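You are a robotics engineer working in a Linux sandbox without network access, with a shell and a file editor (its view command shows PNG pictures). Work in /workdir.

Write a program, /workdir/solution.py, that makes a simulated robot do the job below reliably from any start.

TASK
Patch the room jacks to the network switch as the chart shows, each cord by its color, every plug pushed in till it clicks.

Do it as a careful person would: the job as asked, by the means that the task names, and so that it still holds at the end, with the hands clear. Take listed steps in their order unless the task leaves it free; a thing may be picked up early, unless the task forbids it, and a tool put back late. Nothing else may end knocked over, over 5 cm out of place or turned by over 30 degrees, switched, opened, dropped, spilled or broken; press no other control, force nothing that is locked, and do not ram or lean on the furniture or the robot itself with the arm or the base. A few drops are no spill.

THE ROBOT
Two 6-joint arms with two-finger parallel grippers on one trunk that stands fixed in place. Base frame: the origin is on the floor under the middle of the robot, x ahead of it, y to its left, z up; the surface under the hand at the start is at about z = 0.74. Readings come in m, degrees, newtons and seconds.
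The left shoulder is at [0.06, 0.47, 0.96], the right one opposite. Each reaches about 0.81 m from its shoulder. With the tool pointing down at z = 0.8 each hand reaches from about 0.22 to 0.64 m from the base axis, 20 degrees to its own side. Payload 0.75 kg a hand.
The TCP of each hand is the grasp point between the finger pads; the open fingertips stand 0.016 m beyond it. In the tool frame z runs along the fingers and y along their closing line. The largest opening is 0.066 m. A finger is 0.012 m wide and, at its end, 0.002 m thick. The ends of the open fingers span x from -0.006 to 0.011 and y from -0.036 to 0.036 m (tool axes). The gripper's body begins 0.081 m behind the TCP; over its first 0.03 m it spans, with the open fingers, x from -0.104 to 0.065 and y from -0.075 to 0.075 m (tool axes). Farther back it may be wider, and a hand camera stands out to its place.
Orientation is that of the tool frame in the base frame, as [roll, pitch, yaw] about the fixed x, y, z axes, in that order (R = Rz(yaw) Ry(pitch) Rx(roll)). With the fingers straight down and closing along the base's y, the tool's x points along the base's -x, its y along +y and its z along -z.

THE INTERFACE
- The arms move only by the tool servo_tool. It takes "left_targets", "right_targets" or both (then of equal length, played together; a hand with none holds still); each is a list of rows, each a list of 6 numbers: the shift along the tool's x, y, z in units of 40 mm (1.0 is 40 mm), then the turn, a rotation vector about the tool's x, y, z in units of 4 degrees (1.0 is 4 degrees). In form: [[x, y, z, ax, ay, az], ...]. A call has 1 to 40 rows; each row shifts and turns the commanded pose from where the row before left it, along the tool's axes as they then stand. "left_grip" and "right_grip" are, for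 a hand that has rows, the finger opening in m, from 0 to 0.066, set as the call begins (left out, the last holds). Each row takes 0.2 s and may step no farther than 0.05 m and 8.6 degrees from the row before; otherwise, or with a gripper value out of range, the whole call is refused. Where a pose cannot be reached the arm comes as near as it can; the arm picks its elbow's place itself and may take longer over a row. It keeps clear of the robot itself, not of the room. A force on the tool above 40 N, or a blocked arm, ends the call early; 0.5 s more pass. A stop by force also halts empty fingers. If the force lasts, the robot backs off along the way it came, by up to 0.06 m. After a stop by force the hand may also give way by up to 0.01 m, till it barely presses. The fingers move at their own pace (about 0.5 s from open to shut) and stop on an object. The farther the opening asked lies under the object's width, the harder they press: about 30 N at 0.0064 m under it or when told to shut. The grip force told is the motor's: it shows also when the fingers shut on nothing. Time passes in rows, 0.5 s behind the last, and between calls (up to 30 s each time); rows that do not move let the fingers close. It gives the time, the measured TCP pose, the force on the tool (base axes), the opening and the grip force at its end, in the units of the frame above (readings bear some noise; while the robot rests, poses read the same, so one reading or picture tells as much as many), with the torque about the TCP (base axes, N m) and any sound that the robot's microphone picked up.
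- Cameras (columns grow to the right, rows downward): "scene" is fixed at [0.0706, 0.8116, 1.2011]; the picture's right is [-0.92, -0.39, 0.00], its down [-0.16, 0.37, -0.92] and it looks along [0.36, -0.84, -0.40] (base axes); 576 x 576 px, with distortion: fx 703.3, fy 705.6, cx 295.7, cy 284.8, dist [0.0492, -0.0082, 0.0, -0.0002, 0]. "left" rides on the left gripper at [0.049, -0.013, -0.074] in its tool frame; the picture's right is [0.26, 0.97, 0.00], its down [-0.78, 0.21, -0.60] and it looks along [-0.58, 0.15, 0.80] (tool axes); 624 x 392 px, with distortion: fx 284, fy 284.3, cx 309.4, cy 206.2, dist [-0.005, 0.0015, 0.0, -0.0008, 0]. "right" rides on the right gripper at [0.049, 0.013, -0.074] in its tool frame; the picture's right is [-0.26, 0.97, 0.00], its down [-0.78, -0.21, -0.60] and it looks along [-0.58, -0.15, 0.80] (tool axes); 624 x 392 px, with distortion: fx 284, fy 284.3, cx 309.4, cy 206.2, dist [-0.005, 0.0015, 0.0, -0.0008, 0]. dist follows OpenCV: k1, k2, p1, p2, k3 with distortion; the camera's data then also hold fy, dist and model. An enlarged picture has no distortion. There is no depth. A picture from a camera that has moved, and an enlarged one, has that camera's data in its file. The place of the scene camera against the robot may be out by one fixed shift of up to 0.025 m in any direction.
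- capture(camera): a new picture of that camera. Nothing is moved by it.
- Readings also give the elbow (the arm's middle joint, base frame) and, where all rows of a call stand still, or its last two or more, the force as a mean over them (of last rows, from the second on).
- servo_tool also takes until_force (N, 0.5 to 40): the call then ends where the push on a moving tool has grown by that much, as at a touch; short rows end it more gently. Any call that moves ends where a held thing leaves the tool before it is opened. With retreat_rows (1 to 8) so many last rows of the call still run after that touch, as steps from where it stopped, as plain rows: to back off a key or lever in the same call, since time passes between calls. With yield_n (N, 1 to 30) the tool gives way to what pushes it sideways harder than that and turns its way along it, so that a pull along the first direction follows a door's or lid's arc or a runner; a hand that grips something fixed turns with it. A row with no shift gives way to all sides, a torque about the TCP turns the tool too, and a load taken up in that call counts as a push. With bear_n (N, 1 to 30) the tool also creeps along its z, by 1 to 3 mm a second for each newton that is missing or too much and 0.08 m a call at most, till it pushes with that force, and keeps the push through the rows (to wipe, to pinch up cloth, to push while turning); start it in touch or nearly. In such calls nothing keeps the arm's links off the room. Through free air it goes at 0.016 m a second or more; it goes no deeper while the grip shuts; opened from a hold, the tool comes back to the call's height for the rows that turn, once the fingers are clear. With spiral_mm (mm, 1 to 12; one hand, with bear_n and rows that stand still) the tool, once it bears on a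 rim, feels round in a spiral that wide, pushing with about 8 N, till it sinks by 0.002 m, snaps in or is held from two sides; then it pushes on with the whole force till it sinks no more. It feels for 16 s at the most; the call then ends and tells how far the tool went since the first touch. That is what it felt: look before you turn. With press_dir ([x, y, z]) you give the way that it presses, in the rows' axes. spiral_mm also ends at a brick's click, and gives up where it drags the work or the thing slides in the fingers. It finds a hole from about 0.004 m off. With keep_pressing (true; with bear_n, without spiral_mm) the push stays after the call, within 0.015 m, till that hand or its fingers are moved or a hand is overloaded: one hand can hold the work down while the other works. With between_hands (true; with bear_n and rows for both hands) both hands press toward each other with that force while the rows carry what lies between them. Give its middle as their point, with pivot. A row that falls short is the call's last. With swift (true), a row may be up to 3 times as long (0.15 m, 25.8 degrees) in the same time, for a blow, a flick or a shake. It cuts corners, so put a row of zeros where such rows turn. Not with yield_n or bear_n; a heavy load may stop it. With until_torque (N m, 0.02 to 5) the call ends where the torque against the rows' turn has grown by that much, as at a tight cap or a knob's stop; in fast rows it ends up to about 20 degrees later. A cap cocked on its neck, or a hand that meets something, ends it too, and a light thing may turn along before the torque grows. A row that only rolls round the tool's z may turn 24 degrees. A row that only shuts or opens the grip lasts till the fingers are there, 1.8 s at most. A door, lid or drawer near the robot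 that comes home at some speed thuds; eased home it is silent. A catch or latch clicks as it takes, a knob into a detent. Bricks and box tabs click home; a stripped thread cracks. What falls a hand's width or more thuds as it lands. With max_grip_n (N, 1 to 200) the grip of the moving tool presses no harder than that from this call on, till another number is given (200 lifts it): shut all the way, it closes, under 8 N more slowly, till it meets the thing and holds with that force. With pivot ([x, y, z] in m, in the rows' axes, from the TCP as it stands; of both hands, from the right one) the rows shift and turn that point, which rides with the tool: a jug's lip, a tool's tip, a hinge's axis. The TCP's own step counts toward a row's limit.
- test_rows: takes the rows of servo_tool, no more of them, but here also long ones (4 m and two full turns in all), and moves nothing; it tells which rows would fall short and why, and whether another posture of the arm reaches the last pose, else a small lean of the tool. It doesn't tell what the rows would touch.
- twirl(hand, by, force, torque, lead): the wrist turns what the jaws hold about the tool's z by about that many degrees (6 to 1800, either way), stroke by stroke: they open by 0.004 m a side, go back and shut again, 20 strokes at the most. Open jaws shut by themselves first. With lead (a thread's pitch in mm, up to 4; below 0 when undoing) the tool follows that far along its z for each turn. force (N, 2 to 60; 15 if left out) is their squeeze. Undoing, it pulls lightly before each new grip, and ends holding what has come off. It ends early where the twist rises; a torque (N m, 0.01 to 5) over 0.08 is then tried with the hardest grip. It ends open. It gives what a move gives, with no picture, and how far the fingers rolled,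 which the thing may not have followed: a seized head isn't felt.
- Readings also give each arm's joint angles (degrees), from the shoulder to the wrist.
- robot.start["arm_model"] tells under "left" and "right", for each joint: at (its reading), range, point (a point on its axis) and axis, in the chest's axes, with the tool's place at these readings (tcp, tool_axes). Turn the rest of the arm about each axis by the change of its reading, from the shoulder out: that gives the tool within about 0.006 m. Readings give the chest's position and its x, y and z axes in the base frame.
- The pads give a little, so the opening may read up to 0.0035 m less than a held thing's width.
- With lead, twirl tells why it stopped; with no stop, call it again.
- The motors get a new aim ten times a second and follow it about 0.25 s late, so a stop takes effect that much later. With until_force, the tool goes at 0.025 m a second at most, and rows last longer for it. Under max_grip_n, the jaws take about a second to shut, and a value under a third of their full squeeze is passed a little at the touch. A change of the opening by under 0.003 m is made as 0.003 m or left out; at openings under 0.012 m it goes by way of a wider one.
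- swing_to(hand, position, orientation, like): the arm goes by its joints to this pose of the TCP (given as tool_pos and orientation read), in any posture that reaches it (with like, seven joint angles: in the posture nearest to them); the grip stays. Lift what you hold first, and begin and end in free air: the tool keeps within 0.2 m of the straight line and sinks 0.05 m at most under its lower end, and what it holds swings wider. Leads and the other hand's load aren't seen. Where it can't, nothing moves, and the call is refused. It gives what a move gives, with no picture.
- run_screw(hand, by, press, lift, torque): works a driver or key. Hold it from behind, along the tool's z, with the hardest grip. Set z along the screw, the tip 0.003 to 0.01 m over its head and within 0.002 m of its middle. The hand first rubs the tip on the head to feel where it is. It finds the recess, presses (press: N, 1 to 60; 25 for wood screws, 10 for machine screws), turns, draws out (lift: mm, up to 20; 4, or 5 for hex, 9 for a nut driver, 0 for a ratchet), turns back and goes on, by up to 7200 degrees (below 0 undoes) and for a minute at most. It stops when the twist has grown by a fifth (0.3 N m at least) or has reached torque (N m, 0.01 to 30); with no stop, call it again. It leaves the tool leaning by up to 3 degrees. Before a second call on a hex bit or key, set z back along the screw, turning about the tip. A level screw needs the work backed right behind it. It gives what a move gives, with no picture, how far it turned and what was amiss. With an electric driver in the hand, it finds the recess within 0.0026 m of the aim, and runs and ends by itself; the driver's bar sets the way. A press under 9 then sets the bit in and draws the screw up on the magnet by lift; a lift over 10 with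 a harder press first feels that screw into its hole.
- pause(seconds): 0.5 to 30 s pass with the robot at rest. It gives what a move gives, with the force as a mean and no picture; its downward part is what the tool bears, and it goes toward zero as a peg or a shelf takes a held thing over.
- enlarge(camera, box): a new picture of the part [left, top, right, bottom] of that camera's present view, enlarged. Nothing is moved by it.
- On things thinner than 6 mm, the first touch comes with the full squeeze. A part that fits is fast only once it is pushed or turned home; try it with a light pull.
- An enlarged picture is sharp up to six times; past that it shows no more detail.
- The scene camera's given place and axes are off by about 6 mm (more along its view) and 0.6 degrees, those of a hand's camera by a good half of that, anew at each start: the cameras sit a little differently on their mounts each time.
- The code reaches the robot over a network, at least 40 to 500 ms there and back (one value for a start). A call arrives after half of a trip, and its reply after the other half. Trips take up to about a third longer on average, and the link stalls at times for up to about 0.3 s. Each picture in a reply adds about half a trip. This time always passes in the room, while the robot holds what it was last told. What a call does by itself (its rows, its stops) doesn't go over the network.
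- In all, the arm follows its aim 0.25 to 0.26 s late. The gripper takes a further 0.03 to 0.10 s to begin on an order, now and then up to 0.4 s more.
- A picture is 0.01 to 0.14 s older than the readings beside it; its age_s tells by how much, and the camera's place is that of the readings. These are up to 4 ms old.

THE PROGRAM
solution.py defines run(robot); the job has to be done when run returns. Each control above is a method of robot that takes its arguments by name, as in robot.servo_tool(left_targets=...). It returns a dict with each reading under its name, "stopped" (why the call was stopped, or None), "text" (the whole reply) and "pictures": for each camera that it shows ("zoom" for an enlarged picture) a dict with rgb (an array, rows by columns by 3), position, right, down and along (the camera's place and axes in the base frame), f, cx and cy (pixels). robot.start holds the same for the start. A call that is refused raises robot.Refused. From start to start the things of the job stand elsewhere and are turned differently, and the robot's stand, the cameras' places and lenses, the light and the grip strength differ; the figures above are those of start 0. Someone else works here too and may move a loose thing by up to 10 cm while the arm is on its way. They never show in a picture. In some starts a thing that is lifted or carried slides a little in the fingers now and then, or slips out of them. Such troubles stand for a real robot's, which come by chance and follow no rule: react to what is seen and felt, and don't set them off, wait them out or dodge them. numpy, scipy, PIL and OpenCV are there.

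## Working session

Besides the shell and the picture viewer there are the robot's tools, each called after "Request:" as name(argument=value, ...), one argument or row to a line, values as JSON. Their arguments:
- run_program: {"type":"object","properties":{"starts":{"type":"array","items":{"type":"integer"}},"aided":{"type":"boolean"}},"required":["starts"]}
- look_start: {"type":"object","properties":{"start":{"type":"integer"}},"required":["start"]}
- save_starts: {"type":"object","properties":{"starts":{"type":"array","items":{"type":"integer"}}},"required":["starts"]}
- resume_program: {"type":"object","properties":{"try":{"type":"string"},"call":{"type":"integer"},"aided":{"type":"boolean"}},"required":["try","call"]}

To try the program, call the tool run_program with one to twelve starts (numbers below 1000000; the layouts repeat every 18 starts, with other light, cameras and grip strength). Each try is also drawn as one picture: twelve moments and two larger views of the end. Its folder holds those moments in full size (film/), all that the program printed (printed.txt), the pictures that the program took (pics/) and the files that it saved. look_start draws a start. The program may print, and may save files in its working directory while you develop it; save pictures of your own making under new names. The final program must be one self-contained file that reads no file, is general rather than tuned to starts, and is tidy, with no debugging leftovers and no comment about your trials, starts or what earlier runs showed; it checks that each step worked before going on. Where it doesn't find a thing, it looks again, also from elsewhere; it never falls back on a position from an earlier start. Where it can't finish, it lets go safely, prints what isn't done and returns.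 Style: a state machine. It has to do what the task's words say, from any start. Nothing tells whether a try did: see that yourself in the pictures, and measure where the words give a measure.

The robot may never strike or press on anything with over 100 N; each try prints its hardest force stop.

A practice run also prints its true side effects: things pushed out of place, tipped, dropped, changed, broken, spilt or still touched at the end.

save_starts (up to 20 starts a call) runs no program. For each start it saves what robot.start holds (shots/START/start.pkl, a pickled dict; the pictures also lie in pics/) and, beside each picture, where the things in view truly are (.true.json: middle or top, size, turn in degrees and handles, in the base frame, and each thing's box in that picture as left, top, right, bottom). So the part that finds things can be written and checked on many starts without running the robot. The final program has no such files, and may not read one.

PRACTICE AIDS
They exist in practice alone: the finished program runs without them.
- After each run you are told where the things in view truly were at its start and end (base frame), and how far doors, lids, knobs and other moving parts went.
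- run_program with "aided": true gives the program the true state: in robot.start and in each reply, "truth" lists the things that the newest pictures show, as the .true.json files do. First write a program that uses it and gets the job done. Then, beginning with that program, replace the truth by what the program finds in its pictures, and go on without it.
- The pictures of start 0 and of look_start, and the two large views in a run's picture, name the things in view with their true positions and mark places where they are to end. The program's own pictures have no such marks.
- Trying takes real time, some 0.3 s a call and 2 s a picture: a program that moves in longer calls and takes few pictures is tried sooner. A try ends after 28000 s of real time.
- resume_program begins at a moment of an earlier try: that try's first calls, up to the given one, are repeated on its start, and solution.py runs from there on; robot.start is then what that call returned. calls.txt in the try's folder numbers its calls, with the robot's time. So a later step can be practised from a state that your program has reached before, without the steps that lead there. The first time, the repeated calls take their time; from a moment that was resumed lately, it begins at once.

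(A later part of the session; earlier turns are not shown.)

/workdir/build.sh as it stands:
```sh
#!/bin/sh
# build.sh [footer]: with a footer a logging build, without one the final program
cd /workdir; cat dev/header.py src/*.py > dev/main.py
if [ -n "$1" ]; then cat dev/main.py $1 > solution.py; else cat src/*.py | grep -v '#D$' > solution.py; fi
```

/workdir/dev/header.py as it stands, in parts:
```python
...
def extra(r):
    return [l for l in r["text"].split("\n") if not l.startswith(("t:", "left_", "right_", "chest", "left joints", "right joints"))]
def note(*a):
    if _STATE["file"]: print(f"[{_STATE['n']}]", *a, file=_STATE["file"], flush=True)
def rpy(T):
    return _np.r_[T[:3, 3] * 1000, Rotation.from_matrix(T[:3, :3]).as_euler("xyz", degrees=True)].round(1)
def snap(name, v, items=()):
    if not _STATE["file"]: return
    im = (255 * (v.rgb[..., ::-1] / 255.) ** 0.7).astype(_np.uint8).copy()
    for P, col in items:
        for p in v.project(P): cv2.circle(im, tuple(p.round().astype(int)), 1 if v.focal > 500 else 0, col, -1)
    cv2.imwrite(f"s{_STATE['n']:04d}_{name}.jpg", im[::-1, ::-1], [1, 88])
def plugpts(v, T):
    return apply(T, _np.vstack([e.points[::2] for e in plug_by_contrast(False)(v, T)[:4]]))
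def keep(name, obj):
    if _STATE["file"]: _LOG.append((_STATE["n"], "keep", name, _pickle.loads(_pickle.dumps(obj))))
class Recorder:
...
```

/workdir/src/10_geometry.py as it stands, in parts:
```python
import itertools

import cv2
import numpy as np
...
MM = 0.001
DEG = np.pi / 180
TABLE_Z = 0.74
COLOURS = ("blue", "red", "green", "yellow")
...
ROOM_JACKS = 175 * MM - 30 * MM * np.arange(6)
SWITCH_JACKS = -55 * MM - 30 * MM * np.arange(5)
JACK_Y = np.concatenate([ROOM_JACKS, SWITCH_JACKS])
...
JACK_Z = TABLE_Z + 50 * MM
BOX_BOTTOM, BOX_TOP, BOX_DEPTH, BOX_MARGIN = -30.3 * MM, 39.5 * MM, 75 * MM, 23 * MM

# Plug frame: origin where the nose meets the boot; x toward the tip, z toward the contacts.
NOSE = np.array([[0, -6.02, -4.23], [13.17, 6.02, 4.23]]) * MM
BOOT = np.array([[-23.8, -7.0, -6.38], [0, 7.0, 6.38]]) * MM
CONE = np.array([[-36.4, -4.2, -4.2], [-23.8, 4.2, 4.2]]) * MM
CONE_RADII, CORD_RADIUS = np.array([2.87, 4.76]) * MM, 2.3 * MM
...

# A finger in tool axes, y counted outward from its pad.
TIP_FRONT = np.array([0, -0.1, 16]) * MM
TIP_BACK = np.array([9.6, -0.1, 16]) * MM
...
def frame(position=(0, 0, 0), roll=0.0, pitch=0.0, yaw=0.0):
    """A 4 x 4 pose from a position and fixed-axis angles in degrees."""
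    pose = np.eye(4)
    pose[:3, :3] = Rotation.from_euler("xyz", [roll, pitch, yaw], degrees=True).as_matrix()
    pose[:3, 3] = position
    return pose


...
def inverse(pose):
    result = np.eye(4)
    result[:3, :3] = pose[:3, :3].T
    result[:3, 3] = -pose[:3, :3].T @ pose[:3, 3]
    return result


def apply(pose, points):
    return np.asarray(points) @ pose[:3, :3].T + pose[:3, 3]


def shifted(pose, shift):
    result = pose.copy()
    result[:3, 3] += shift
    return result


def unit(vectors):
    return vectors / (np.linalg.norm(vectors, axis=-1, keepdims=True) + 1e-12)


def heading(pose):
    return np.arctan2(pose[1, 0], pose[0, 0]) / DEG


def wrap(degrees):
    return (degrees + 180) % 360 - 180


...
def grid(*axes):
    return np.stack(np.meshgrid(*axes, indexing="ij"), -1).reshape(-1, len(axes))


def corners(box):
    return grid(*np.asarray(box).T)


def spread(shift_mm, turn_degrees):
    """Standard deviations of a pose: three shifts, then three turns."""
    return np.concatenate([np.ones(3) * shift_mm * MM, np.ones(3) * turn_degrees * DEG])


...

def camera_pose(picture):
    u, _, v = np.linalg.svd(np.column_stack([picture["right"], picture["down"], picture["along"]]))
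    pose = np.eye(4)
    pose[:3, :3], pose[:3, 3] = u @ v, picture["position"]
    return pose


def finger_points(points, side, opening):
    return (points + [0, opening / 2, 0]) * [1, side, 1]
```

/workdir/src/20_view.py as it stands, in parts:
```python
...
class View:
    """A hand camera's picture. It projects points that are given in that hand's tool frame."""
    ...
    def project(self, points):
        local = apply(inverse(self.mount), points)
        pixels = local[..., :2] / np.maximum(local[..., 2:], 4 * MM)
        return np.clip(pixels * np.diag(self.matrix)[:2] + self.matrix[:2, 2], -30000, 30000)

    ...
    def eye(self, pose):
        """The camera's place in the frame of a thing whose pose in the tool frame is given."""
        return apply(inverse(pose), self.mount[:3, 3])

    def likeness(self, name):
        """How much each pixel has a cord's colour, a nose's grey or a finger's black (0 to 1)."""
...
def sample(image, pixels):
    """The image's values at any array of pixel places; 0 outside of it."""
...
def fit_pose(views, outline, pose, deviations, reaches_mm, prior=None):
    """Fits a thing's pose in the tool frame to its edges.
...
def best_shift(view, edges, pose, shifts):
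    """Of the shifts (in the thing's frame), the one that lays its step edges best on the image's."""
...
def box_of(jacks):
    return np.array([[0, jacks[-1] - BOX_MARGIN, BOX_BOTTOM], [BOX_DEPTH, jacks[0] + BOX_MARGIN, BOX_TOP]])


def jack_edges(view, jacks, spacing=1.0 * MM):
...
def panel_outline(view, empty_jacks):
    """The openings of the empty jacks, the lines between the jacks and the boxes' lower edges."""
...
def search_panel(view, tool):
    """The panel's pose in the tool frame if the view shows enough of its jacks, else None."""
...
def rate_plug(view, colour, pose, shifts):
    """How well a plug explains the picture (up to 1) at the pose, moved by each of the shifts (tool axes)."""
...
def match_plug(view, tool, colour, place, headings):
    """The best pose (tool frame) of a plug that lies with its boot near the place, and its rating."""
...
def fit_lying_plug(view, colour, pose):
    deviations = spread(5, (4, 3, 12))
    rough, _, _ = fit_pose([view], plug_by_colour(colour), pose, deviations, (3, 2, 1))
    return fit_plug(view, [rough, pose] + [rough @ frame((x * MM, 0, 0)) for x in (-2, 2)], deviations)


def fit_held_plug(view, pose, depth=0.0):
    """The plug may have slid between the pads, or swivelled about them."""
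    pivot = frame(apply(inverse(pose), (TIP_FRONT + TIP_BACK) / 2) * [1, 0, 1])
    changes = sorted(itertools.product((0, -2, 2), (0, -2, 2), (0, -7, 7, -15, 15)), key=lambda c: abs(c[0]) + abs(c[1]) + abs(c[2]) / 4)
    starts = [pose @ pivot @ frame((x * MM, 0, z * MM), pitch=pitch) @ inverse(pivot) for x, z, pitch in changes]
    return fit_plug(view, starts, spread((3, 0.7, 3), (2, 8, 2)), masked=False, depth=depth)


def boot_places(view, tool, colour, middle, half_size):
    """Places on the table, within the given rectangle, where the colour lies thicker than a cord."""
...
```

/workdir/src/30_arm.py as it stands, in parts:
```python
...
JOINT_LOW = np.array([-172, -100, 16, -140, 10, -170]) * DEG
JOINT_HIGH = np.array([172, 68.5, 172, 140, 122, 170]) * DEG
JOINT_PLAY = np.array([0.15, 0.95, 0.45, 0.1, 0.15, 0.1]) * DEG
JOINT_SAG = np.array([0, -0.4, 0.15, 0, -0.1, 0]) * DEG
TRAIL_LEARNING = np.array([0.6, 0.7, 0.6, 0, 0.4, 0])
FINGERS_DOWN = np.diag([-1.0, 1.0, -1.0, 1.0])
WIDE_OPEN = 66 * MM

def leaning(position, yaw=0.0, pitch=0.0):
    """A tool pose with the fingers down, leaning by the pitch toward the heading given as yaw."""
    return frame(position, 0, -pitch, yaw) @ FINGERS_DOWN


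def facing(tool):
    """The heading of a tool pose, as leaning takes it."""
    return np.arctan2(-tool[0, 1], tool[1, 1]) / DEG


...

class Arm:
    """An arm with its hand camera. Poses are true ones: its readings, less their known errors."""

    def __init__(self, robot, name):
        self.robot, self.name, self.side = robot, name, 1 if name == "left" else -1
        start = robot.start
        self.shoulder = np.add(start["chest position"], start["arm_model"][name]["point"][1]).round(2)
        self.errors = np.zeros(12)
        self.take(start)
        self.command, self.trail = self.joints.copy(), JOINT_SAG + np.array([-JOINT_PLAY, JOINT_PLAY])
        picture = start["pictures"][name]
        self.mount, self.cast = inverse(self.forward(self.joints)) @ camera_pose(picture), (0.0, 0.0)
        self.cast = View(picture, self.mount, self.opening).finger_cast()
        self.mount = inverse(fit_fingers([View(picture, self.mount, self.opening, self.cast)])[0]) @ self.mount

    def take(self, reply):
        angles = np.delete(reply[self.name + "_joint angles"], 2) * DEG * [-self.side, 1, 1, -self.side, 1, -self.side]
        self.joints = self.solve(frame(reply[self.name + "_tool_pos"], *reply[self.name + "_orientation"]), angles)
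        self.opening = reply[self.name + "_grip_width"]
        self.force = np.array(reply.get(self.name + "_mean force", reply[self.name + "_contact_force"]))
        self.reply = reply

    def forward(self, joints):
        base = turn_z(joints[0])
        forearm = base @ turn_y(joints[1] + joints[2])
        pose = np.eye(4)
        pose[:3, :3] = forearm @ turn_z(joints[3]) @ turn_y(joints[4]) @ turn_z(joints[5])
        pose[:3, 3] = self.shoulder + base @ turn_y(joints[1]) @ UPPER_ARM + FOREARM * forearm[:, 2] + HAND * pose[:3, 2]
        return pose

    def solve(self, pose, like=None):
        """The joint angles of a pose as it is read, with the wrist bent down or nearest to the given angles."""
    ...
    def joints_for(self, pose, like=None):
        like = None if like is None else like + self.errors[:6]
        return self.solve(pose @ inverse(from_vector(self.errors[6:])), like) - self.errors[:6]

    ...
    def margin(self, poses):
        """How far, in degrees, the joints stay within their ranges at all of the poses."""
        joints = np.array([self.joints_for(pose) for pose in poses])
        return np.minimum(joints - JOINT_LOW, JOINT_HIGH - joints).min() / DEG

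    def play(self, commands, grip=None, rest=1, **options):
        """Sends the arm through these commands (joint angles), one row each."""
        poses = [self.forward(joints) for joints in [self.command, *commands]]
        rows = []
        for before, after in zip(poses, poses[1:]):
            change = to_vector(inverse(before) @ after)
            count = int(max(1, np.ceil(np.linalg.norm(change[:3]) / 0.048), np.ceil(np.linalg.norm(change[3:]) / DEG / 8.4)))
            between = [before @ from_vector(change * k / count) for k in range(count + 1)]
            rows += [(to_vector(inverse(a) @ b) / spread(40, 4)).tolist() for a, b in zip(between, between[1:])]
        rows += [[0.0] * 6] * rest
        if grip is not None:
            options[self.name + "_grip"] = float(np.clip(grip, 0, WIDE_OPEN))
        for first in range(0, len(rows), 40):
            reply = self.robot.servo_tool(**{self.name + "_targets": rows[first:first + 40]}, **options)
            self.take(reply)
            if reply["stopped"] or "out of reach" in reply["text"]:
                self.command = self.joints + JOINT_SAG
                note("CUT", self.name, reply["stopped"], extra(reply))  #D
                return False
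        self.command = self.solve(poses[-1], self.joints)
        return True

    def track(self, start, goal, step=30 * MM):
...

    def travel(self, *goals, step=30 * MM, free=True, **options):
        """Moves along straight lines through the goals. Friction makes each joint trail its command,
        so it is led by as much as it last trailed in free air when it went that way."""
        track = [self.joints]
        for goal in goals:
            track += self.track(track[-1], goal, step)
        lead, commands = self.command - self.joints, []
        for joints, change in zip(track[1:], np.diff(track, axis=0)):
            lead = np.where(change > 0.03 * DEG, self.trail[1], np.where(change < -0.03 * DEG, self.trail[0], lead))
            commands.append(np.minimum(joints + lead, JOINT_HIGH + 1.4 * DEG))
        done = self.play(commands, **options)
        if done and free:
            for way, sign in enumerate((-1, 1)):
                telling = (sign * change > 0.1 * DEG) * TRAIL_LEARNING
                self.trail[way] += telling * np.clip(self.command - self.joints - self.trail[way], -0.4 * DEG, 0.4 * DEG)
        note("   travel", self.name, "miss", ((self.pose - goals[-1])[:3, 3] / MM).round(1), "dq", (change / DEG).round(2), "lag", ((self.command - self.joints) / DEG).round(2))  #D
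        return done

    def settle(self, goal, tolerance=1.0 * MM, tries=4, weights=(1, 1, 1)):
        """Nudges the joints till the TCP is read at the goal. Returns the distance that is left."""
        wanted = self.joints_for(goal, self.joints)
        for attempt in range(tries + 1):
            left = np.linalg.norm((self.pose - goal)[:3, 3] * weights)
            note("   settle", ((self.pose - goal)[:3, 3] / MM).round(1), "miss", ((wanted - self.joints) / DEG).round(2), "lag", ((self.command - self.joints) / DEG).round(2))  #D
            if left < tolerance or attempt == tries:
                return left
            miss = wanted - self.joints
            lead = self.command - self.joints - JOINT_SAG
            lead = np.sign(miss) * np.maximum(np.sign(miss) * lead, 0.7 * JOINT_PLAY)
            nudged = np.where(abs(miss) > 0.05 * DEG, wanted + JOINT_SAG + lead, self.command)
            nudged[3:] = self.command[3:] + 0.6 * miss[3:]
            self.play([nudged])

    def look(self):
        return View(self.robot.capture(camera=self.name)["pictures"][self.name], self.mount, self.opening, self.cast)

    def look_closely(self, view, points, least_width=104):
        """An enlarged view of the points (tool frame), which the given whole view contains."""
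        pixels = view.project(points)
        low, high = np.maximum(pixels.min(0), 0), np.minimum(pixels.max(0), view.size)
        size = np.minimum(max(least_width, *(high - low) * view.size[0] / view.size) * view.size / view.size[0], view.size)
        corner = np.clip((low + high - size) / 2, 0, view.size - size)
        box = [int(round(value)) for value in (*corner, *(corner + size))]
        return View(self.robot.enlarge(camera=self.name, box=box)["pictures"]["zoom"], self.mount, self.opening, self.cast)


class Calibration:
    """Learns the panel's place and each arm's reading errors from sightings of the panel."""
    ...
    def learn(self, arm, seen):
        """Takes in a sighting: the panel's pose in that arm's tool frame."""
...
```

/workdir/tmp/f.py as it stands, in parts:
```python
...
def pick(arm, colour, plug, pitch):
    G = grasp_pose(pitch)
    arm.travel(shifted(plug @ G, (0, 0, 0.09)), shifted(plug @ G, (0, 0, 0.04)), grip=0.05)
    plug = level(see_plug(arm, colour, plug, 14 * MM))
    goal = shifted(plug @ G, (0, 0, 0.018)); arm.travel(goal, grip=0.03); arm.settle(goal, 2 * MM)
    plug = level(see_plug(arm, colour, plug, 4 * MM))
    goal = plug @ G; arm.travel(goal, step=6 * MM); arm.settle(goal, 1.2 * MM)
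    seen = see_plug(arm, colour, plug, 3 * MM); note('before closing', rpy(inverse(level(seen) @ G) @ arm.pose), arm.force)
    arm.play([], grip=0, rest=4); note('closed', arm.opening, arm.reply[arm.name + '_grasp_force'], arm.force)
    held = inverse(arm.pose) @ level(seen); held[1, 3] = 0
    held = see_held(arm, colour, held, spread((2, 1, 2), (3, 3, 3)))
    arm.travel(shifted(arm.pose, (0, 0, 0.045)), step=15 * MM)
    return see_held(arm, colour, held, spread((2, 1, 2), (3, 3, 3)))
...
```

```bash
cd /workdir && python3 - <<'E'
s=open('src/10_geometry.py').read()
s=s.replace("import itertools\n","import itertools\nfrom collections import Counter, namedtuple\n")
s=s.replace('''BOX_BOTTOM, BOX_TOP, BOX_DEPTH, BOX_MARGIN = -30.3 * MM, 39.5 * MM, 75 * MM, 23 * MM
''','''ALL_JACKS = range(len(JACK_Y))
BOX_BOTTOM, BOX_TOP, BOX_DEPTH, BOX_MARGIN = -30.3 * MM, 39.5 * MM, 75 * MM, 23 * MM
PLATE = np.array([[-10 * MM, -210 * MM, TABLE_Z - JACK_Z], [85 * MM, 210 * MM, BOX_BOTTOM]])
SEATED_DEPTH = 11.8 * MM
''')
s=s.replace('''def camera_pose(picture):''','''def distance_to_box(points, box):
    """Each point's distance from the box; below 0 inside of it."""
    beyond = abs(points - box.mean(0)) - (box[1] - box[0]) / 2
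    return np.linalg.norm(np.maximum(beyond, 0), axis=-1) + np.minimum(beyond.max(-1), 0)


def distance(first, second):
    return np.linalg.norm(first[:3, 3] - second[:3, 3])


def camera_pose(picture):''')
s=s.replace('''# A finger in tool axes''','''PLUG_BODY = np.array([[CONE[0, 0], *BOOT[0, 1:]], [NOSE[1, 0], *BOOT[1, 1:]]])
CORD_SPAN = 0.31

# A finger in tool axes''')
open('src/10_geometry.py','w').write(s)

s=open('src/30_arm.py').read()
s=s.replace('''FINGERS_DOWN =''','''JOINT_STIFFNESS = np.array([155, 220, 400, 52, 120, 30])
FINGERS_DOWN =''')
s=s.replace('''def leaning(''','''class Setback(Exception):
    """A step didn't work out."""


def leaning(''',1)
s=s.replace('''        self.errors = np.zeros(12)
        self.take(start)''','''        self.errors, self.clicked = np.zeros(12), False
        self.take(start)''')
s=s.replace('''        self.force = np.array(reply.get(self.name + "_mean force", reply[self.name + "_contact_force"]))
        self.reply = reply
''','''        self.force = np.array(reply.get(self.name + "_mean force", reply[self.name + "_contact_force"]))  #D
        self.listen(reply)

    def listen(self, reply):
        heard = [line for line in reply["text"].splitlines() if line.startswith("heard")]
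        self.clicked |= any("snap" in line or "click" in line for line in heard)
        return reply
''')
s=s.replace('''                note("CUT", self.name, reply["stopped"], extra(reply))  #D
                return False
        self.command = self.solve(poses[-1], self.joints)
        return True
''','''                raise Setback(f"the {self.name} arm's move was cut short")
        self.command = self.solve(poses[-1], self.joints)
''')
i=s.index("    def travel(self"); j=s.index("    def settle(self")
s=s[:i]+'''    def tracks(self, start, goals, step=30 * MM):
        track = [start]
        for goal in goals:
            track += self.track(track[-1], goal, step)
        return np.array(track)

    def travel(self, *goals, step=30 * MM, free=True, **options):
        """Moves along straight lines through the goals. Friction makes each joint trail its command,
        so it is led by as much as it last trailed in free air when it went that way."""
        track = self.tracks(self.joints, goals, step)
        lead, commands = self.command - self.joints, []
        for joints, change in zip(track[1:], np.diff(track, axis=0)):
            lead = np.where(change > 0.03 * DEG, self.trail[1], np.where(change < -0.03 * DEG, self.trail[0], lead))
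            commands.append(np.minimum(joints + lead, JOINT_HIGH + 1.4 * DEG))
        self.play(commands, **options)
        if free:
            for way, sign in enumerate((-1, 1)):
                telling = (sign * change > 0.1 * DEG) * TRAIL_LEARNING
                self.trail[way] += telling * np.clip(self.command - self.joints - self.trail[way], -0.4 * DEG, 0.4 * DEG)
        note("   travel", self.name, "miss", ((self.pose - goals[-1])[:3, 3] / MM).round(1), "lag", ((self.command - self.joints) / DEG).round(2), self.force.round())  #D

    def press(self, goal, force):
        """Pushes at the goal with this force (base axes). The joints are unequally soft, so each is led
        by its own share of the load: a command that only lay deeper would also push sideways."""
        joints = self.joints_for(goal, self.joints)
        levers = np.array([(self.forward(joints + 1e-5 * axis) - self.forward(joints))[:3, 3] / 1e-5 for axis in np.eye(6)])
        ahead = self.joints_for(shifted(goal, MM * unit(force)), joints) - joints
        lead = JOINT_SAG + np.clip(ahead / (0.03 * DEG), -1, 1) * JOINT_PLAY
        self.play([joints + lead + levers @ force / JOINT_STIFFNESS], rest=3)

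    def relax(self):
        self.play([self.joints + JOINT_SAG], rest=2)

'''+s[j:]
s=s.replace('''        return View(self.robot.capture(camera=self.name)["pictures"][self.name], self.mount, self.opening, self.cast)''','''        reply = self.listen(self.robot.capture(camera=self.name))
        return View(reply["pictures"][self.name], self.mount, self.opening, self.cast)''')
s=s.replace('''        return View(self.robot.enlarge(camera=self.name, box=box)["pictures"]["zoom"], self.mount, self.opening, self.cast)''','''        reply = self.listen(self.robot.enlarge(camera=self.name, box=box))
        return View(reply["pictures"]["zoom"], self.mount, self.opening, self.cast)''')
s=s.replace('''        joints = np.array([self.joints_for(pose) for pose in poses])
        return np.minimum(joints - JOINT_LOW, JOINT_HIGH - joints).min() / DEG
''','''        return joint_margin(np.array([self.joints_for(pose) for pose in poses]))
''')
s=s.replace('''class Arm:''','''def joint_margin(joints):
    return np.minimum(joints - JOINT_LOW, JOINT_HIGH - joints).min() / DEG


class Arm:''')
open('src/30_arm.py','w').write(s)
E
cat > src/40_plan.py <<'E'


# ---------------------------------------------------------------- planning

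# Sections of a finger (z, front x, back x, thickness) and the rest of the hand, in tool axes.
FINGER_SECTIONS = np.array([[-80, -20, 20, 42], [-45, -20, 20, 40], [-26, -16, 21, 33], [-18, -12, 18, 24],
                            [-7, -8, 15, 14], [16, 0, 10, 2.5]]) * MM
HAND_BODY = np.vstack([grid([-45, -10, 25], np.linspace(-80, 80, 5), [-81, -111]), grid([-104], [-25, 25], [-90, -111]),
                       grid([35, 65], [-35, 0, 35], [-62, -95]), grid([-25, 25], [-25, 25], [-140, -170, -200])]) * MM
TRUNK = (np.array([[-0.3, -0.7, 0], [0.168, 0.7, 0.842]]),
         np.array([[-0.3, 0.36, 0], [0.16, 0.7, 1.0]]), np.array([[-0.3, -0.7, 0], [0.16, -0.36, 1.0]]))
HOVER = 60 * MM
CARRY_Z = JACK_Z + 25 * MM
STANDOFF = 35 * MM
LEAST_MARGIN = 2.0

Plug = namedtuple("Plug", "colour pose")
Grasp = namedtuple("Grasp", "tool opening widths cost")
Plan = namedtuple("Plan", "arm plug jack grasp resting cost")


def finger_skin():
    heights = np.concatenate([np.arange(16, -30, -4), np.arange(-34, -81, -9)]) * MM
    front, back, thickness = (np.interp(heights, FINGER_SECTIONS[:, 0], column) for column in FINGER_SECTIONS.T[1:])
    return np.vstack([np.column_stack([front + share * (back - front), thickness, heights]) for share in np.linspace(0, 1, 4)])


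FINGER_SKIN = finger_skin()


def hand_points(opening):
    return np.vstack([finger_points(FINGER_SKIN, side, opening) for side in (1, -1)] + [HAND_BODY])


def fingertips_at(tool, place):
    """The tool pose, shifted so that the middle of the fingers' ends is at the place."""
    return shifted(tool, place - apply(tool, (TIP_FRONT + TIP_BACK) / 2 * [1, 0, 1]))


def boot_grasp(pitch, turn=0):
    """A firm hold on the boot's flat sides, level with the plug's axis."""
    tool = fingertips_at(leaning((0, 0, 0), turn, pitch), np.array([-9.5, 0, -1.2]) * MM)
    return Grasp(tool, 22 * MM, (11.3 * MM, 14.6 * MM), abs(pitch - 18) / 7 + turn / 60)


def cone_pinch(roll, turn):
    """A hold on the round cone, which lets the hand lean aside."""
    tool = frame(roll=roll) @ leaning((0, 0, 0), turn)
    tool = fingertips_at(tool, np.array([-31.5 * MM, 0, 0]) + 2.2 * MM * tool[:3, 2])
    return Grasp(tool, 17 * MM, (3.5 * MM, 14.6 * MM), 4 + abs(roll) / 10 + turn / 180)


INSERTING_GRASPS = [boot_grasp(pitch) for pitch in (18, 25, 32)]
MOVING_GRASPS = ([boot_grasp(pitch, turn) for pitch in (0, 18, 32) for turn in (0, 180)]
                 + [cone_pinch(roll, turn) for roll in (0, 15, -15, 24, -24, 32, -32) for turn in (0, 180)])


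def backed_off(tool, length):
    return tool @ frame((0, 0, -length))


def plug_at_jack(panel, jack, depth, across=(0, 0)):
    """The pose of a plug whose tip is this deep in the jack."""
    return panel @ frame((depth - NOSE[1, 0], JACK_Y[jack] + across[0], across[1]))


def carrying_way(start, end, grasp):
    """Tool poses that lift a held plug, carry it over what lies about and lower it at the end pose."""
    return [shifted(plug, (0, 0, CARRY_Z - plug[2, 3])) @ grasp for plug in (start, end)] + [end @ grasp]


class Table:
    """What lies before the panel, and the moves that this leaves room for."""

    CELL = 3 * MM
    AXES = np.arange(0.1, 0.7, CELL), np.arange(-0.6, 0.7, CELL)

    def __init__(self, arms, panel, filled):
        self.arms, self.panel, self.filled = arms, panel, filled
        self.plugs = []
        self.cords = np.zeros([len(axis) for axis in self.AXES], np.float32)

    def note_cords(self, view, tool):
        pixels = view.project(apply(inverse(tool), grid(*self.AXES, [TABLE_Z + CORD_RADIUS])))
        coloured = np.maximum.reduce([view.likeness(colour) for colour in COLOURS]) * view.clear
        self.cords = np.maximum(self.cords, sample(coloured, pixels).reshape(self.cords.shape))

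    def clutter(self, points):
        """The share of the points (last axis but one) that have a cord or a plug under them."""
        cells = (points[..., :2] - [axis[0] for axis in self.AXES]) / self.CELL
        return sample(self.cords, cells[..., ::-1]).mean(-1)

    def room(self, tool, opening, filled):
        """How far the hand stays from fixed things on its way to the pose."""
        points = np.vstack([apply(backed_off(tool, length), hand_points(opening)) for length in (0, 12 * MM, 30 * MM, HOVER)])
        local = apply(inverse(self.panel), points)
        boxes = [box_of(ROOM_JACKS), box_of(SWITCH_JACKS), PLATE]
        boxes += [PLUG_BODY + plug_at_jack(np.eye(4), jack, SEATED_DEPTH)[:3, 3] for jack in filled]
        return min(min(distance_to_box(local, box).min() for box in boxes),
                   min(distance_to_box(points, box).min() for box in TRUNK))

    def hindrance(self, plug, pose, grasp, filled):
        """A cost for how tight it is around the plug, if it lay at the pose; None where the hand has no room."""
        tool = pose @ grasp.tool
        room = self.room(tool, grasp.opening, filled)
        if room < (3 * MM if grasp.widths[0] > 10 * MM else -2 * MM):
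            return None
        fingers = apply(tool, hand_points(grasp.opening))
        gap = min([distance_to_box(apply(inverse(other.pose), fingers), PLUG_BODY).min()
                   for other in self.plugs if other is not plug] + [1.0])
        beside = apply(tool, grid([0, 5, 10], [-1, 1], [16]) * [MM, grasp.opening / 2 + 2 * MM, MM])
        return grasp.cost + max(0, 7 - room / MM) + 1.5 * max(0, 1 - gap / MM) + 5 * self.clutter(beside)

    @staticmethod
    def strain(arm, start, end, grasp):
        """A cost for how near its joints' ends the arm comes in a carry; None where it can't be done."""
        tool = start @ grasp.tool
        way = [tool] + carrying_way(start, end, grasp.tool)
        ends = [backed_off(tool, HOVER), backed_off(way[-1], HOVER)]
        if arm.margin(way + ends) < LEAST_MARGIN:
            return None
        track = arm.tracks(arm.joints_for(tool), way[1:], 60 * MM)
        turn = wrap(np.diff([facing(arm.forward(joints)) for joints in track])).sum()
        margin = min(joint_margin(track), arm.margin(ends))
        return None if margin < LEAST_MARGIN or abs(turn) > 185 else max(0, 12 - margin) / 3

    def insertion(self, plug, jack, pose=None):
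        """The best plan to take a plug from the pose straight into its jack, or None."""
        pose, plans = plug.pose if pose is None else pose, []
        if pose[2, 2] < 0.85:
            return None
        for grasp in INSERTING_GRASPS:
            cost = self.hindrance(plug, pose, grasp, self.filled)
            for arm in self.arms * (cost is not None):
                reserve = arm.margin([plug_at_jack(self.panel, jack, SEATED_DEPTH + 5 * MM) @ grasp.tool])
                if reserve > LEAST_MARGIN:
                    strain = self.strain(arm, pose, plug_at_jack(self.panel, jack, -STANDOFF), grasp)
                    if strain is not None:
                        plans.append(Plan(arm, plug, jack, grasp, None, cost + strain + max(0, 12 - reserve) / 2))
        return min(plans, key=lambda plan: plan.cost, default=None)

    def resting_places(self, plug, jack):
        """Free places on the table for a plug, as poses, the nearer and clearer ones first."""
        places = apply(self.panel, grid(np.arange(-0.2, -0.069, 0.013), np.arange(-0.26, 0.261, 0.02), [0]))
        places[:, 2] = TABLE_Z + BOOT[1, 2]
        held_by = [plug_at_jack(self.panel, other, 0)[:3, 3] for other, colour in self.filled.items() if colour == plug.colour]
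        for anchor in held_by:
            places = places[np.linalg.norm(places - anchor, axis=1) < CORD_SPAN]
        footprint = np.vstack([grid(np.arange(-42, 19, 4), np.arange(-9, 10, 3), [0]), grid([-16, -12, -8, -4], [-15, -12, 12, 15], [0])]) * MM
        lying, options = heading(plug.pose), []
        for yaw in lying - np.sign(lying) * np.arange(0, abs(lying) + 30, 30):
            clutter = self.clutter(places[:, None] + apply(frame(yaw=yaw), footprint))
            costs = (60 * clutter + 25 * np.linalg.norm(places - plug.pose[:3, 3], axis=1) + abs(yaw - lying) / 60
                     + 10 * np.linalg.norm(places - plug_at_jack(self.panel, jack, -0.08)[:3, 3], axis=1))
            options += [(cost, place, yaw) for cost, place in zip(costs, places)]
        return [frame(place, yaw=yaw) for _, place, yaw in sorted(options, key=lambda option: option[0])]

    def holds(self, plug, filled):
        """The ways to take hold of a plug only to move it, as (cost, arm, grasp), the best first."""
        holds = []
        for grasp in MOVING_GRASPS:
            cost, tool = self.hindrance(plug, plug.pose, grasp, filled), plug.pose @ grasp.tool
            for arm in self.arms * (cost is not None):
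                margin = arm.margin([tool, backed_off(tool, HOVER)])
                if margin > LEAST_MARGIN:
                    holds.append((cost + max(0, 12 - margin) / 3, arm, grasp))
        return sorted(holds, key=lambda hold: hold[0])

    def relay(self, plug, jack, holds):
        """A plan to lay a plug where it can then be taken into its jack, or None."""
        for resting in self.resting_places(plug, jack)[:1200] * bool(holds):
            for cost, arm, grasp in holds[:6]:
                if (arm.margin([resting @ grasp.tool]) > LEAST_MARGIN and self.hindrance(plug, resting, grasp, self.filled) is not None
                        and self.strain(arm, plug.pose, resting, grasp) is not None):
                    onward = self.insertion(plug, jack, resting)
                    if onward and onward.cost < 4 and self.room(resting @ onward.grasp.tool, 45 * MM, self.filled) > 5 * MM:
                        return Plan(arm, plug, jack, grasp, resting, cost + 8)
                    break
        return None

    def shadow(self, plug, jack):
        """How much harder the other plugs are to take once this jack is filled."""
        def cost(other, filled):
            costs = [self.hindrance(other, other.pose, grasp, filled) for grasp in MOVING_GRASPS]
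            return min([each for each in costs if each is not None], default=60)

        near = [other for other in self.plugs if other is not plug and distance(other.pose, plug_at_jack(self.panel, jack, 0)) < 0.14]
        return sum(cost(other, [*self.filled, jack]) - cost(other, self.filled) for other in near)

    def pairings(self, chart):
        """Which plug goes to which jack. Of a cord's two plugs the left one takes the left jack, so it gets no loop."""
        for colour, jacks in chart.items():
            plugs = [plug for plug in self.plugs if plug.colour == colour]
            if plugs:
                left = sum(plug.pose[:3, 1] for plug in plugs)
                plugs.sort(key=lambda plug: -plug.pose[:3, 3] @ left)
                yield from zip(plugs, [jack for jack in sorted(jacks) if jack not in self.filled])
E
cat > src/50_job.py <<'E'


# ---------------------------------------------------------------- the job

SAFE_Z = 0.88
ENTRY_OFFSETS = np.array([[0, 0], [0, 0], [0, 0.9], [0, -0.9], [0.9, 0], [-0.9, 0]]) * MM
MOST_SETBACKS = 30


class Job:
    """The state machine. Each state does one step, checks it and returns the next state."""

    def __init__(self, robot):
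        self.robot = robot
        self.arms = [Arm(robot, name) for name in ("left", "right")]
        self.arm = self.arms[0]
        self.calibration = self.chart = self.table = self.plan = None
        self.filled, self.failures, self.relayed = {}, Counter(), None
        self.held = self.facing_panel = None
        self.entries = 0

    def run(self):
        state = self.find_panel
        while state:
            note("STATE", state.__name__)  #D
            try:
                state = state()
            except (Setback, self.robot.Refused) as setback:
                note("SETBACK", state.__name__, setback)  #D
                self.failures[self.plan.jack if self.plan else None] += 1
                state = None if self.failures.total() > MOST_SETBACKS + 5 else self.recover
        self.report()

    def report(self):
        if not self.chart:
            print("Not done: the panel or its chart was not found.")
            return
        missing = [f"{colour} in jack {jack + 1} from the left"
                   for colour, jacks in self.chart.items() for jack in jacks if jack not in self.filled]
        print("Not done: " + ", ".join(missing) if missing else "All plugs are in.")

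    @property
    def panel(self):
        return self.calibration.panel

    @property
    def empty_jacks(self):
        return [jack for jack in ALL_JACKS if jack not in self.filled]

    # ---- moving and looking

    @staticmethod
    def go(arm, goal, grip=None):
        """Takes the hand to the goal, above everything that stands on the table."""
        ends = [shifted(pose, (0, 0, max(0, SAFE_Z - pose[2, 3]))) for pose in (arm.pose, goal)]
        if distance(arm.pose, ends[0]) > 5 * MM:
            arm.travel(ends[0])
        arm.travel(ends[1], goal, grip=grip, rest=2)

    def park(self, arm):
        goal = leaning((0.30, 0.45 * arm.side, 1.02))
        if distance(arm.pose, goal) > 30 * MM:
            self.go(arm, goal)

    def bring(self, arm, goal, grip=WIDE_OPEN):
        """Only one hand is before the panel at a time."""
        for other in self.arms:
            if other is not arm:
                self.park(other)
        self.arm = arm
        self.go(arm, goal, grip)

    def lookout(self, arm, place, yaw=0, pitch=0):
        """A tool pose given in the panel's frame, drawn toward the arm's side till it can be reached."""
        poses = [self.panel @ leaning(np.add(place, (0, arm.side * aside, 0)), yaw, pitch) for aside in np.arange(0, 0.3, 0.02)]
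        return next((pose for pose in poses if arm.margin([pose]) > 8), poses[-1])

    def sight_panel(self, view, wide=14 * MM):
        """Finds the panel near where it is expected, and calibrates the arm by it. Returns its pose or None."""
        arm = self.arm
        pose = inverse(arm.pose) @ self.panel
        steps = np.arange(-wide, wide + 0.1 * MM, 0.75 * MM)
        pose = best_shift(view, jack_edges(view, self.empty_jacks, 2 * MM), pose, grid([-8 * MM, 0, 8 * MM], steps, steps))
        pose, share, count = fit_pose([view], lambda view, _: panel_outline(view, self.empty_jacks), pose, spread(15, 4), (2, 1.2, 0.6, 0.3))
        note("  panel", arm.name, rpy(inverse(self.panel) @ arm.pose @ pose), round(share, 2), count)  #D
        if share < 0.6 or count < 40:
            snap("nopanel", view, [(apply(pose, np.vstack([e.points for e in panel_outline(view, self.empty_jacks)])), (0, 0, 255))])  #D
            return None
        self.calibration.learn(arm, pose)
        return arm.pose @ pose

    def spot_plugs(self, view):
        """Adds the plugs that the view shows on the table."""
        arm, table, tool = self.arm, self.table, self.arm.pose
        seated = [view.project(apply(inverse(tool) @ plug_at_jack(self.panel, jack, SEATED_DEPTH), BOOT.mean(0))) for jack in self.filled]
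        for colour in self.chart:
            for place in boot_places(view, tool, colour, apply(self.panel, (-0.17, 0, 0))[:2], (0.19, 0.42)):
                pixel = view.project(apply(inverse(tool), place))
                known = [apply(plug.pose, BOOT.mean(0)) for plug in table.plugs if plug.colour == colour]
                if (not self.unseen(colour) or apply(inverse(self.panel), place)[0] > -5 * MM
                        or any(np.linalg.norm(pixel - other) < 12 for other in seated)
                        or any(np.linalg.norm(place - other) < 14 * MM for other in known)):
                    continue
                pose, rating = match_plug(view, tool, colour, place, range(0, 360, 10))
                if rating < 0.45:
                    continue
                close = arm.look_closely(view, apply(pose, corners([[-0.045, -0.02, -0.01], [0.025, 0.02, 0.01]])))
                pose, share = fit_lying_plug(close, colour, pose)
                rating = rate_plug(close, colour, pose, np.zeros((1, 3)))[0]
                note("  plug", colour, rpy(inverse(self.panel) @ tool @ pose), round(share, 2), round(rating, 2))  #D
                snap("plug", close, [(plugpts(close, pose), (0, 255, 255))])  #D
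                place = apply(tool @ pose, BOOT.mean(0))
                if rating > 0.65 and share > 0.5 and all(np.linalg.norm(place - other) > 12 * MM for other in known):
                    table.plugs.append(Plug(colour, without_roll(tool @ pose)))

    def unseen(self, colour):
        return 2 - list(self.filled.values()).count(colour) - sum(plug.colour == colour for plug in self.table.plugs)

    def sight_plug(self, expected, wide):
        """The pose of the plug that is to be taken, which lies within this distance of the expected pose."""
        arm, colour = self.arm, self.plan.plug.colour
        view, pose = arm.look(), inverse(arm.pose) @ expected
        steps = np.linspace(-wide, wide, 9)
        shifts = grid(steps, steps, steps)
        pose = shifted(pose, shifts[(rate_plug(view, colour, pose, shifts) - np.linalg.norm(shifts, axis=1)).argmax()])
        close = arm.look_closely(view, apply(pose, corners(PLUG_BODY + [[-6 * MM], [6 * MM]])))
        pose, share = fit_lying_plug(close, colour, pose)
        rating = rate_plug(close, colour, pose, np.zeros((1, 3)))[0]
        note("  sight plug", rpy(inverse(expected) @ arm.pose @ pose), round(share, 2), round(rating, 2))  #D
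        snap("sight", close, [(plugpts(close, pose), (0, 255, 255))])  #D
        if rating < 0.55 or share < 0.4 or abs(heading(inverse(expected) @ arm.pose @ pose)) > 15:
            raise Setback("the plug is not where it was")
        return without_roll(arm.pose @ pose)

    def sight_held(self, view, depth=0.0):
        """Measures how the plug sits between the fingers."""
        arm = self.arm
        close = arm.look_closely(view, apply(self.held, np.array([[-41, -6, -7], [-41, 6, -7], [18, -10, 8], [18, 10, 8]]) * MM))
        pose, share = fit_held_plug(close, self.held, depth)
        slip = self.plan.grasp.tool @ pose
        note("  held", rpy(slip), round(share, 2))  #D
        snap("held", close, [(plugpts(close, pose), (0, 255, 255))])  #D
        gripped = apply(inverse(pose), (TIP_FRONT + TIP_BACK) / 2)
        if share < 0.5 or not -19 * MM < gripped[0] < -5 * MM or abs(gripped[2]) > 4.5 * MM or abs(slip[2, 0]) > 0.25:
            raise Setback("the plug sits badly in the fingers")
        self.held = pose

    def sight_jack(self, view, deviations, reaches_mm):
        """Measures where the jack is that the held plug points at."""
        arm, middle = self.arm, frame((0, JACK_Y[self.plan.jack], 0))
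        pose = inverse(arm.pose) @ self.facing_panel @ middle
        close = arm.look_closely(view, apply(pose, grid([0], [-16, 16], [-7, 20]) * MM))

        def outline(view, _):
            found = panel_outline(view, self.empty_jacks)
            for edges in found:
                edges.points = edges.points - middle[:3, 3]
            return found

        seen, share, count = fit_pose([view, close], outline, pose, deviations, reaches_mm)
        note("  jack", rpy(inverse(pose) @ seen), round(share, 2), count)  #D
        snap("jack", close, [(apply(seen, np.vstack([e.points for e in outline(view, seen)])), (0, 0, 255))])  #D
        if share > 0.45 and count > 30:
            self.facing_panel = arm.pose @ seen @ inverse(middle)

    def tool_at_jack(self, depth):
        across = ENTRY_OFFSETS[self.entries % len(ENTRY_OFFSETS)]
        return plug_at_jack(self.facing_panel, self.plan.jack, depth, across) @ inverse(self.held)

    def depth_read(self):
        return apply(inverse(self.facing_panel) @ self.arm.pose @ self.held, (NOSE[1, 0], 0, 0))[0]

    def holding(self):
        return self.held is not None and self.plan.grasp.widths[0] < self.arm.opening < self.plan.grasp.widths[1]

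    def let_go(self):
        self.held = None
        self.arm.play([], grip=self.plan.grasp.opening, rest=3)
        self.arm.travel(backed_off(self.arm.pose, 50 * MM), step=12 * MM, free=False)

    # ---- states

    def find_panel(self):
        for x, z, pitch in ((0.32, 0.92, 40), (0.28, 0.96, 30), (0.38, 0.90, 40)):
            for arm, y in itertools.product(self.arms, (0.15, 0.02, 0.32)):
                self.bring(arm, leaning((x, y * arm.side, z), 0, pitch))
                view = arm.look()
                seen = search_panel(view, arm.pose)
                if seen is not None:
                    self.calibration = Calibration(self.arms, arm.pose @ seen)
                    self.calibration.learn(arm, seen)
                    return self.calibrate
        return self.withdraw

    def calibrate(self):
        """Each arm looks at the panel from several sides, to learn the errors of its readings."""
        for arm in sorted(self.arms, key=lambda arm: arm is not self.arm):
            self.bring(arm, self.lookout(arm, (-0.14, 0, 0.13), 0, 40))
            seen = search_panel(arm.look(), arm.pose)
            if seen is not None:
                self.calibration.learn(arm, seen)
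            for place, yaw, pitch in (((-0.09, 0.05, 0.07), 0, 20), ((-0.12, 0.15, 0.08), -35, 10), ((-0.11, 0, 0.08), 30, 15)):
                arm.travel(self.lookout(arm, np.multiply(place, (1, arm.side, 1)), yaw * arm.side, pitch), rest=2)
                self.sight_panel(arm.look())
        note("PANEL", rpy(self.panel))  #D
        return self.read_chart

    def read_chart(self):
        self.chart = {"blue": (0, 6), "red": (1, 8), "green": (3, 7), "yellow": (5, 10)}
        return self.survey

    def survey(self):
        """Looks over the table till all loose plugs are found."""
        self.plan = None
        if len(self.filled) == 2 * len(self.chart):
            return self.withdraw
        self.table = Table(self.arms, self.panel, self.filled)
        arms = sorted(self.arms, key=lambda arm: arm is not self.arm)
        for aside, arm in itertools.product((0, 0.2), arms):
            for x, pitch in ((-0.16, 15), (-0.16, 0), (-0.24, 0)):
                self.bring(arm, self.lookout(arm, (x, aside * arm.side, 0.2), -10 * arm.side, pitch))
                view = arm.look()
                self.sight_panel(view)
                snap("scan", view)  #D
                self.table.note_cords(view, arm.pose)
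                self.spot_plugs(view)
            if not any(self.unseen(colour) for colour in self.chart):
                break
        self.table.panel = self.panel
        show_table(self)  #D
        return self.choose

    def choose(self):
        """Picks the next plug: those near the panel first, before plugged cords hang over them."""
        table, pairs = self.table, list(self.table.pairings(self.chart))
        if self.relayed:
            laid = [plug for plug in table.plugs if plug.colour == self.relayed.plug.colour and distance(plug.pose, self.relayed.resting) < 0.04]
            pairs = [(plug, self.relayed.jack) for plug in laid[:1]] or pairs
            self.relayed = None

        def delay(pair):
            plug, jack = pair
            before_panel = -apply(inverse(self.panel), plug.pose[:3, 3])[0]
            return 60 * before_panel + table.shadow(plug, jack) + 5 * self.failures[jack] - 4 * (plug.colour in self.filled.values())

        for plug, jack in sorted(pairs, key=delay):
            self.plan = table.insertion(plug, jack)
            if not self.plan or self.plan.cost > 8 or self.failures[jack] % 3 == 2:
                self.plan = table.relay(plug, jack, table.holds(plug, self.filled)) or self.plan
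            if self.plan:
                show_plan(self)  #D
                return self.take
        raise Setback("no plug that can be taken was seen")

    def take(self):
        """Closes in on the plug, looking again on the way, and grips it."""
        arm, plug, grasp = self.plan.arm, self.plan.plug.pose, self.plan.grasp
        self.bring(arm, backed_off(plug @ grasp.tool, HOVER), grasp.opening)
        plug = self.sight_plug(plug, 16 * MM)
        for height, tolerance, wide in ((20 * MM, 2 * MM, 5 * MM), (0, 1.2 * MM, 3 * MM)):
            goal = backed_off(plug @ grasp.tool, height)
            arm.travel(goal, step=8 * MM, free=height > 0)
            arm.settle(goal, tolerance, tries=3)
            plug = self.sight_plug(plug, wide)
        miss = inverse(plug @ grasp.tool) @ arm.pose
        note("  before closing", rpy(miss), arm.force)  #D
        if np.linalg.norm(miss[:3, 3]) > 2 * MM:
            arm.settle(plug @ grasp.tool, 1.2 * MM, tries=2)
        arm.play([], grip=0, rest=4)
        self.held = inverse(arm.pose) @ plug
        self.held[1, 3] = 0
        note("  closed", arm.opening, arm.force)  #D
        if not self.holding():
            raise Setback("the fingers missed the plug")
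        return self.lay_down if self.plan.resting is not None else self.carry

    def lay_down(self):
        arm, grasp = self.arm, self.plan.grasp.tool
        way = carrying_way(arm.pose @ inverse(grasp), shifted(self.plan.resting, (0, 0, MM)), grasp)
        arm.travel(backed_off(arm.pose, 25 * MM), *way, step=15 * MM, free=False)
        arm.settle(way[-1], 2 * MM, tries=2, weights=(0.3, 0.3, 1))
        self.let_go()
        self.relayed = self.plan
        return self.survey

    def carry(self):
        arm = self.arm
        self.sight_held(arm.look())
        way = carrying_way(arm.pose @ self.held, plug_at_jack(self.panel, self.plan.jack, -STANDOFF), inverse(self.held))
        arm.travel(*way, step=20 * MM, rest=2)
        if not self.holding():
            raise Setback("the plug slipped out")
        self.facing_panel, self.entries = self.sight_panel(arm.look(), 11 * MM), 0
        if self.facing_panel is None:
            raise Setback("the jack is not in sight")
        return self.aim

    def aim(self):
        """Brings the plug's tip before the jack, measuring both at each step."""
        arm = self.arm
        arm.travel(self.tool_at_jack(-22 * MM), step=10 * MM, free=not self.entries)
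        self.sight_held(arm.look())
        arm.travel(self.tool_at_jack(-14 * MM))
        self.sight_jack(arm.look(), spread(3, 0.5), (2, 1.2, 0.6, 0.3, 0.3))
        arm.travel(self.tool_at_jack(-9 * MM))
        view = arm.look()
        self.sight_jack(view, spread(0.7, 0.3), (0.8, 0.5, 0.3, 0.3))
        self.sight_held(view)
        return self.push

    def push(self):
        """Eases the nose in, then pushes harder and harder till the latch clicks."""
        arm = self.arm
        for depth in (-5, -2, 1, 3):
            arm.travel(self.tool_at_jack(depth * MM), free=depth < 0)
            show_tip(self, depth)  #D
        arm.clicked = False
        for force in range(3, 31, 3):
            arm.press(self.tool_at_jack(self.depth_read() + MM), force * self.facing_panel[:3, 0])
            show_tip(self, f"{force} N")  #D
            if arm.clicked:
                return self.release
            if force >= 6 and self.depth_read() < 3 * MM:
                break
        self.entries += 1
        if self.entries == len(ENTRY_OFFSETS):
            raise Setback("the plug doesn't go in")
        arm.relax()
        return self.aim

    def release(self):
        self.filled[self.plan.jack] = self.plan.plug.colour
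        self.arm.relax()
        self.let_go()
        return self.survey

    def recover(self):
        """After a setback: leaves a plug that has clicked in, lays any other down, and starts afresh."""
        arm = self.arm
        if self.held is not None:
            plug = arm.pose @ self.held
            if arm.clicked and distance(plug, plug_at_jack(self.panel, self.plan.jack, SEATED_DEPTH)) < 15 * MM:
                return self.release
            if arm.opening > 3 * MM and plug[2, 3] > TABLE_Z + 20 * MM:
                local = inverse(self.panel) @ plug
                clear = shifted(arm.pose, self.panel[:3, 0] * min(0, -0.1 - local[0, 3]))
                self.held = None
                arm.travel(clear, shifted(clear, (0, 0, TABLE_Z + 9 * MM - plug[2, 3])), step=15 * MM, free=False)
            self.let_go()
        elif arm.pose[2, 3] < JACK_Z:
            arm.travel(backed_off(arm.pose, 40 * MM), free=False)
        if self.failures.total() > MOST_SETBACKS:
            return self.withdraw
        return self.survey if self.chart else self.find_panel

    def withdraw(self):
        for arm in sorted(self.arms, key=lambda arm: arm is not self.arm):
            self.park(arm)
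        return None


def run(robot):
    Job(robot).run()
E
cat >> src/20_view.py <<'E'


def without_roll(pose):
    return frame(pose[:3, 3], pitch=-np.arcsin(pose[2, 0]) / DEG, yaw=heading(pose))
E
cat >> dev/header.py <<'E'
def truths(job, colour):
    return [(t['centre'], t['yaw'], t['tilt']) for t in (getattr(job.robot, 'truth', None) or []) if t['name'] == colour + ' plug']
def show_tip(job, tag):
    a = job.arm; note("  tip", tag, rpy(inverse(plug_at_jack(job.facing_panel, job.plan.jack, 0)) @ a.pose @ job.held), a.force.round(), a.clicked)
def show_plan(job):
    p = job.plan; g = Rotation.from_matrix((p.grasp.tool @ FINGERS_DOWN)[:3, :3]).as_euler("xyz", degrees=True).round()
    note("PLAN", p.arm.name, p.plug.colour, rpy(inverse(job.panel) @ p.plug.pose), "jack", p.jack, "grasp", g, "rest", None if p.resting is None else rpy(inverse(job.panel) @ p.resting), round(p.cost, 1))
def show_table(job):
    t = job.table; keep("table", (t.panel, dict(t.filled), [tuple(p) for p in t.plugs], t.cords.astype(_np.float16), [a.errors for a in job.arms]))
def logged_run(robot):
    robot = Recorder(robot)
    try: Job(robot).run()
    except Exception: note(_tb.format_exc()); raise
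    finally: robot.close()
E
echo 'run = logged_run' > dev/job.py; ./build.sh dev/job.py; python3 --version; python3 -c "import solution"
```

```text
Python 3.13.15
```

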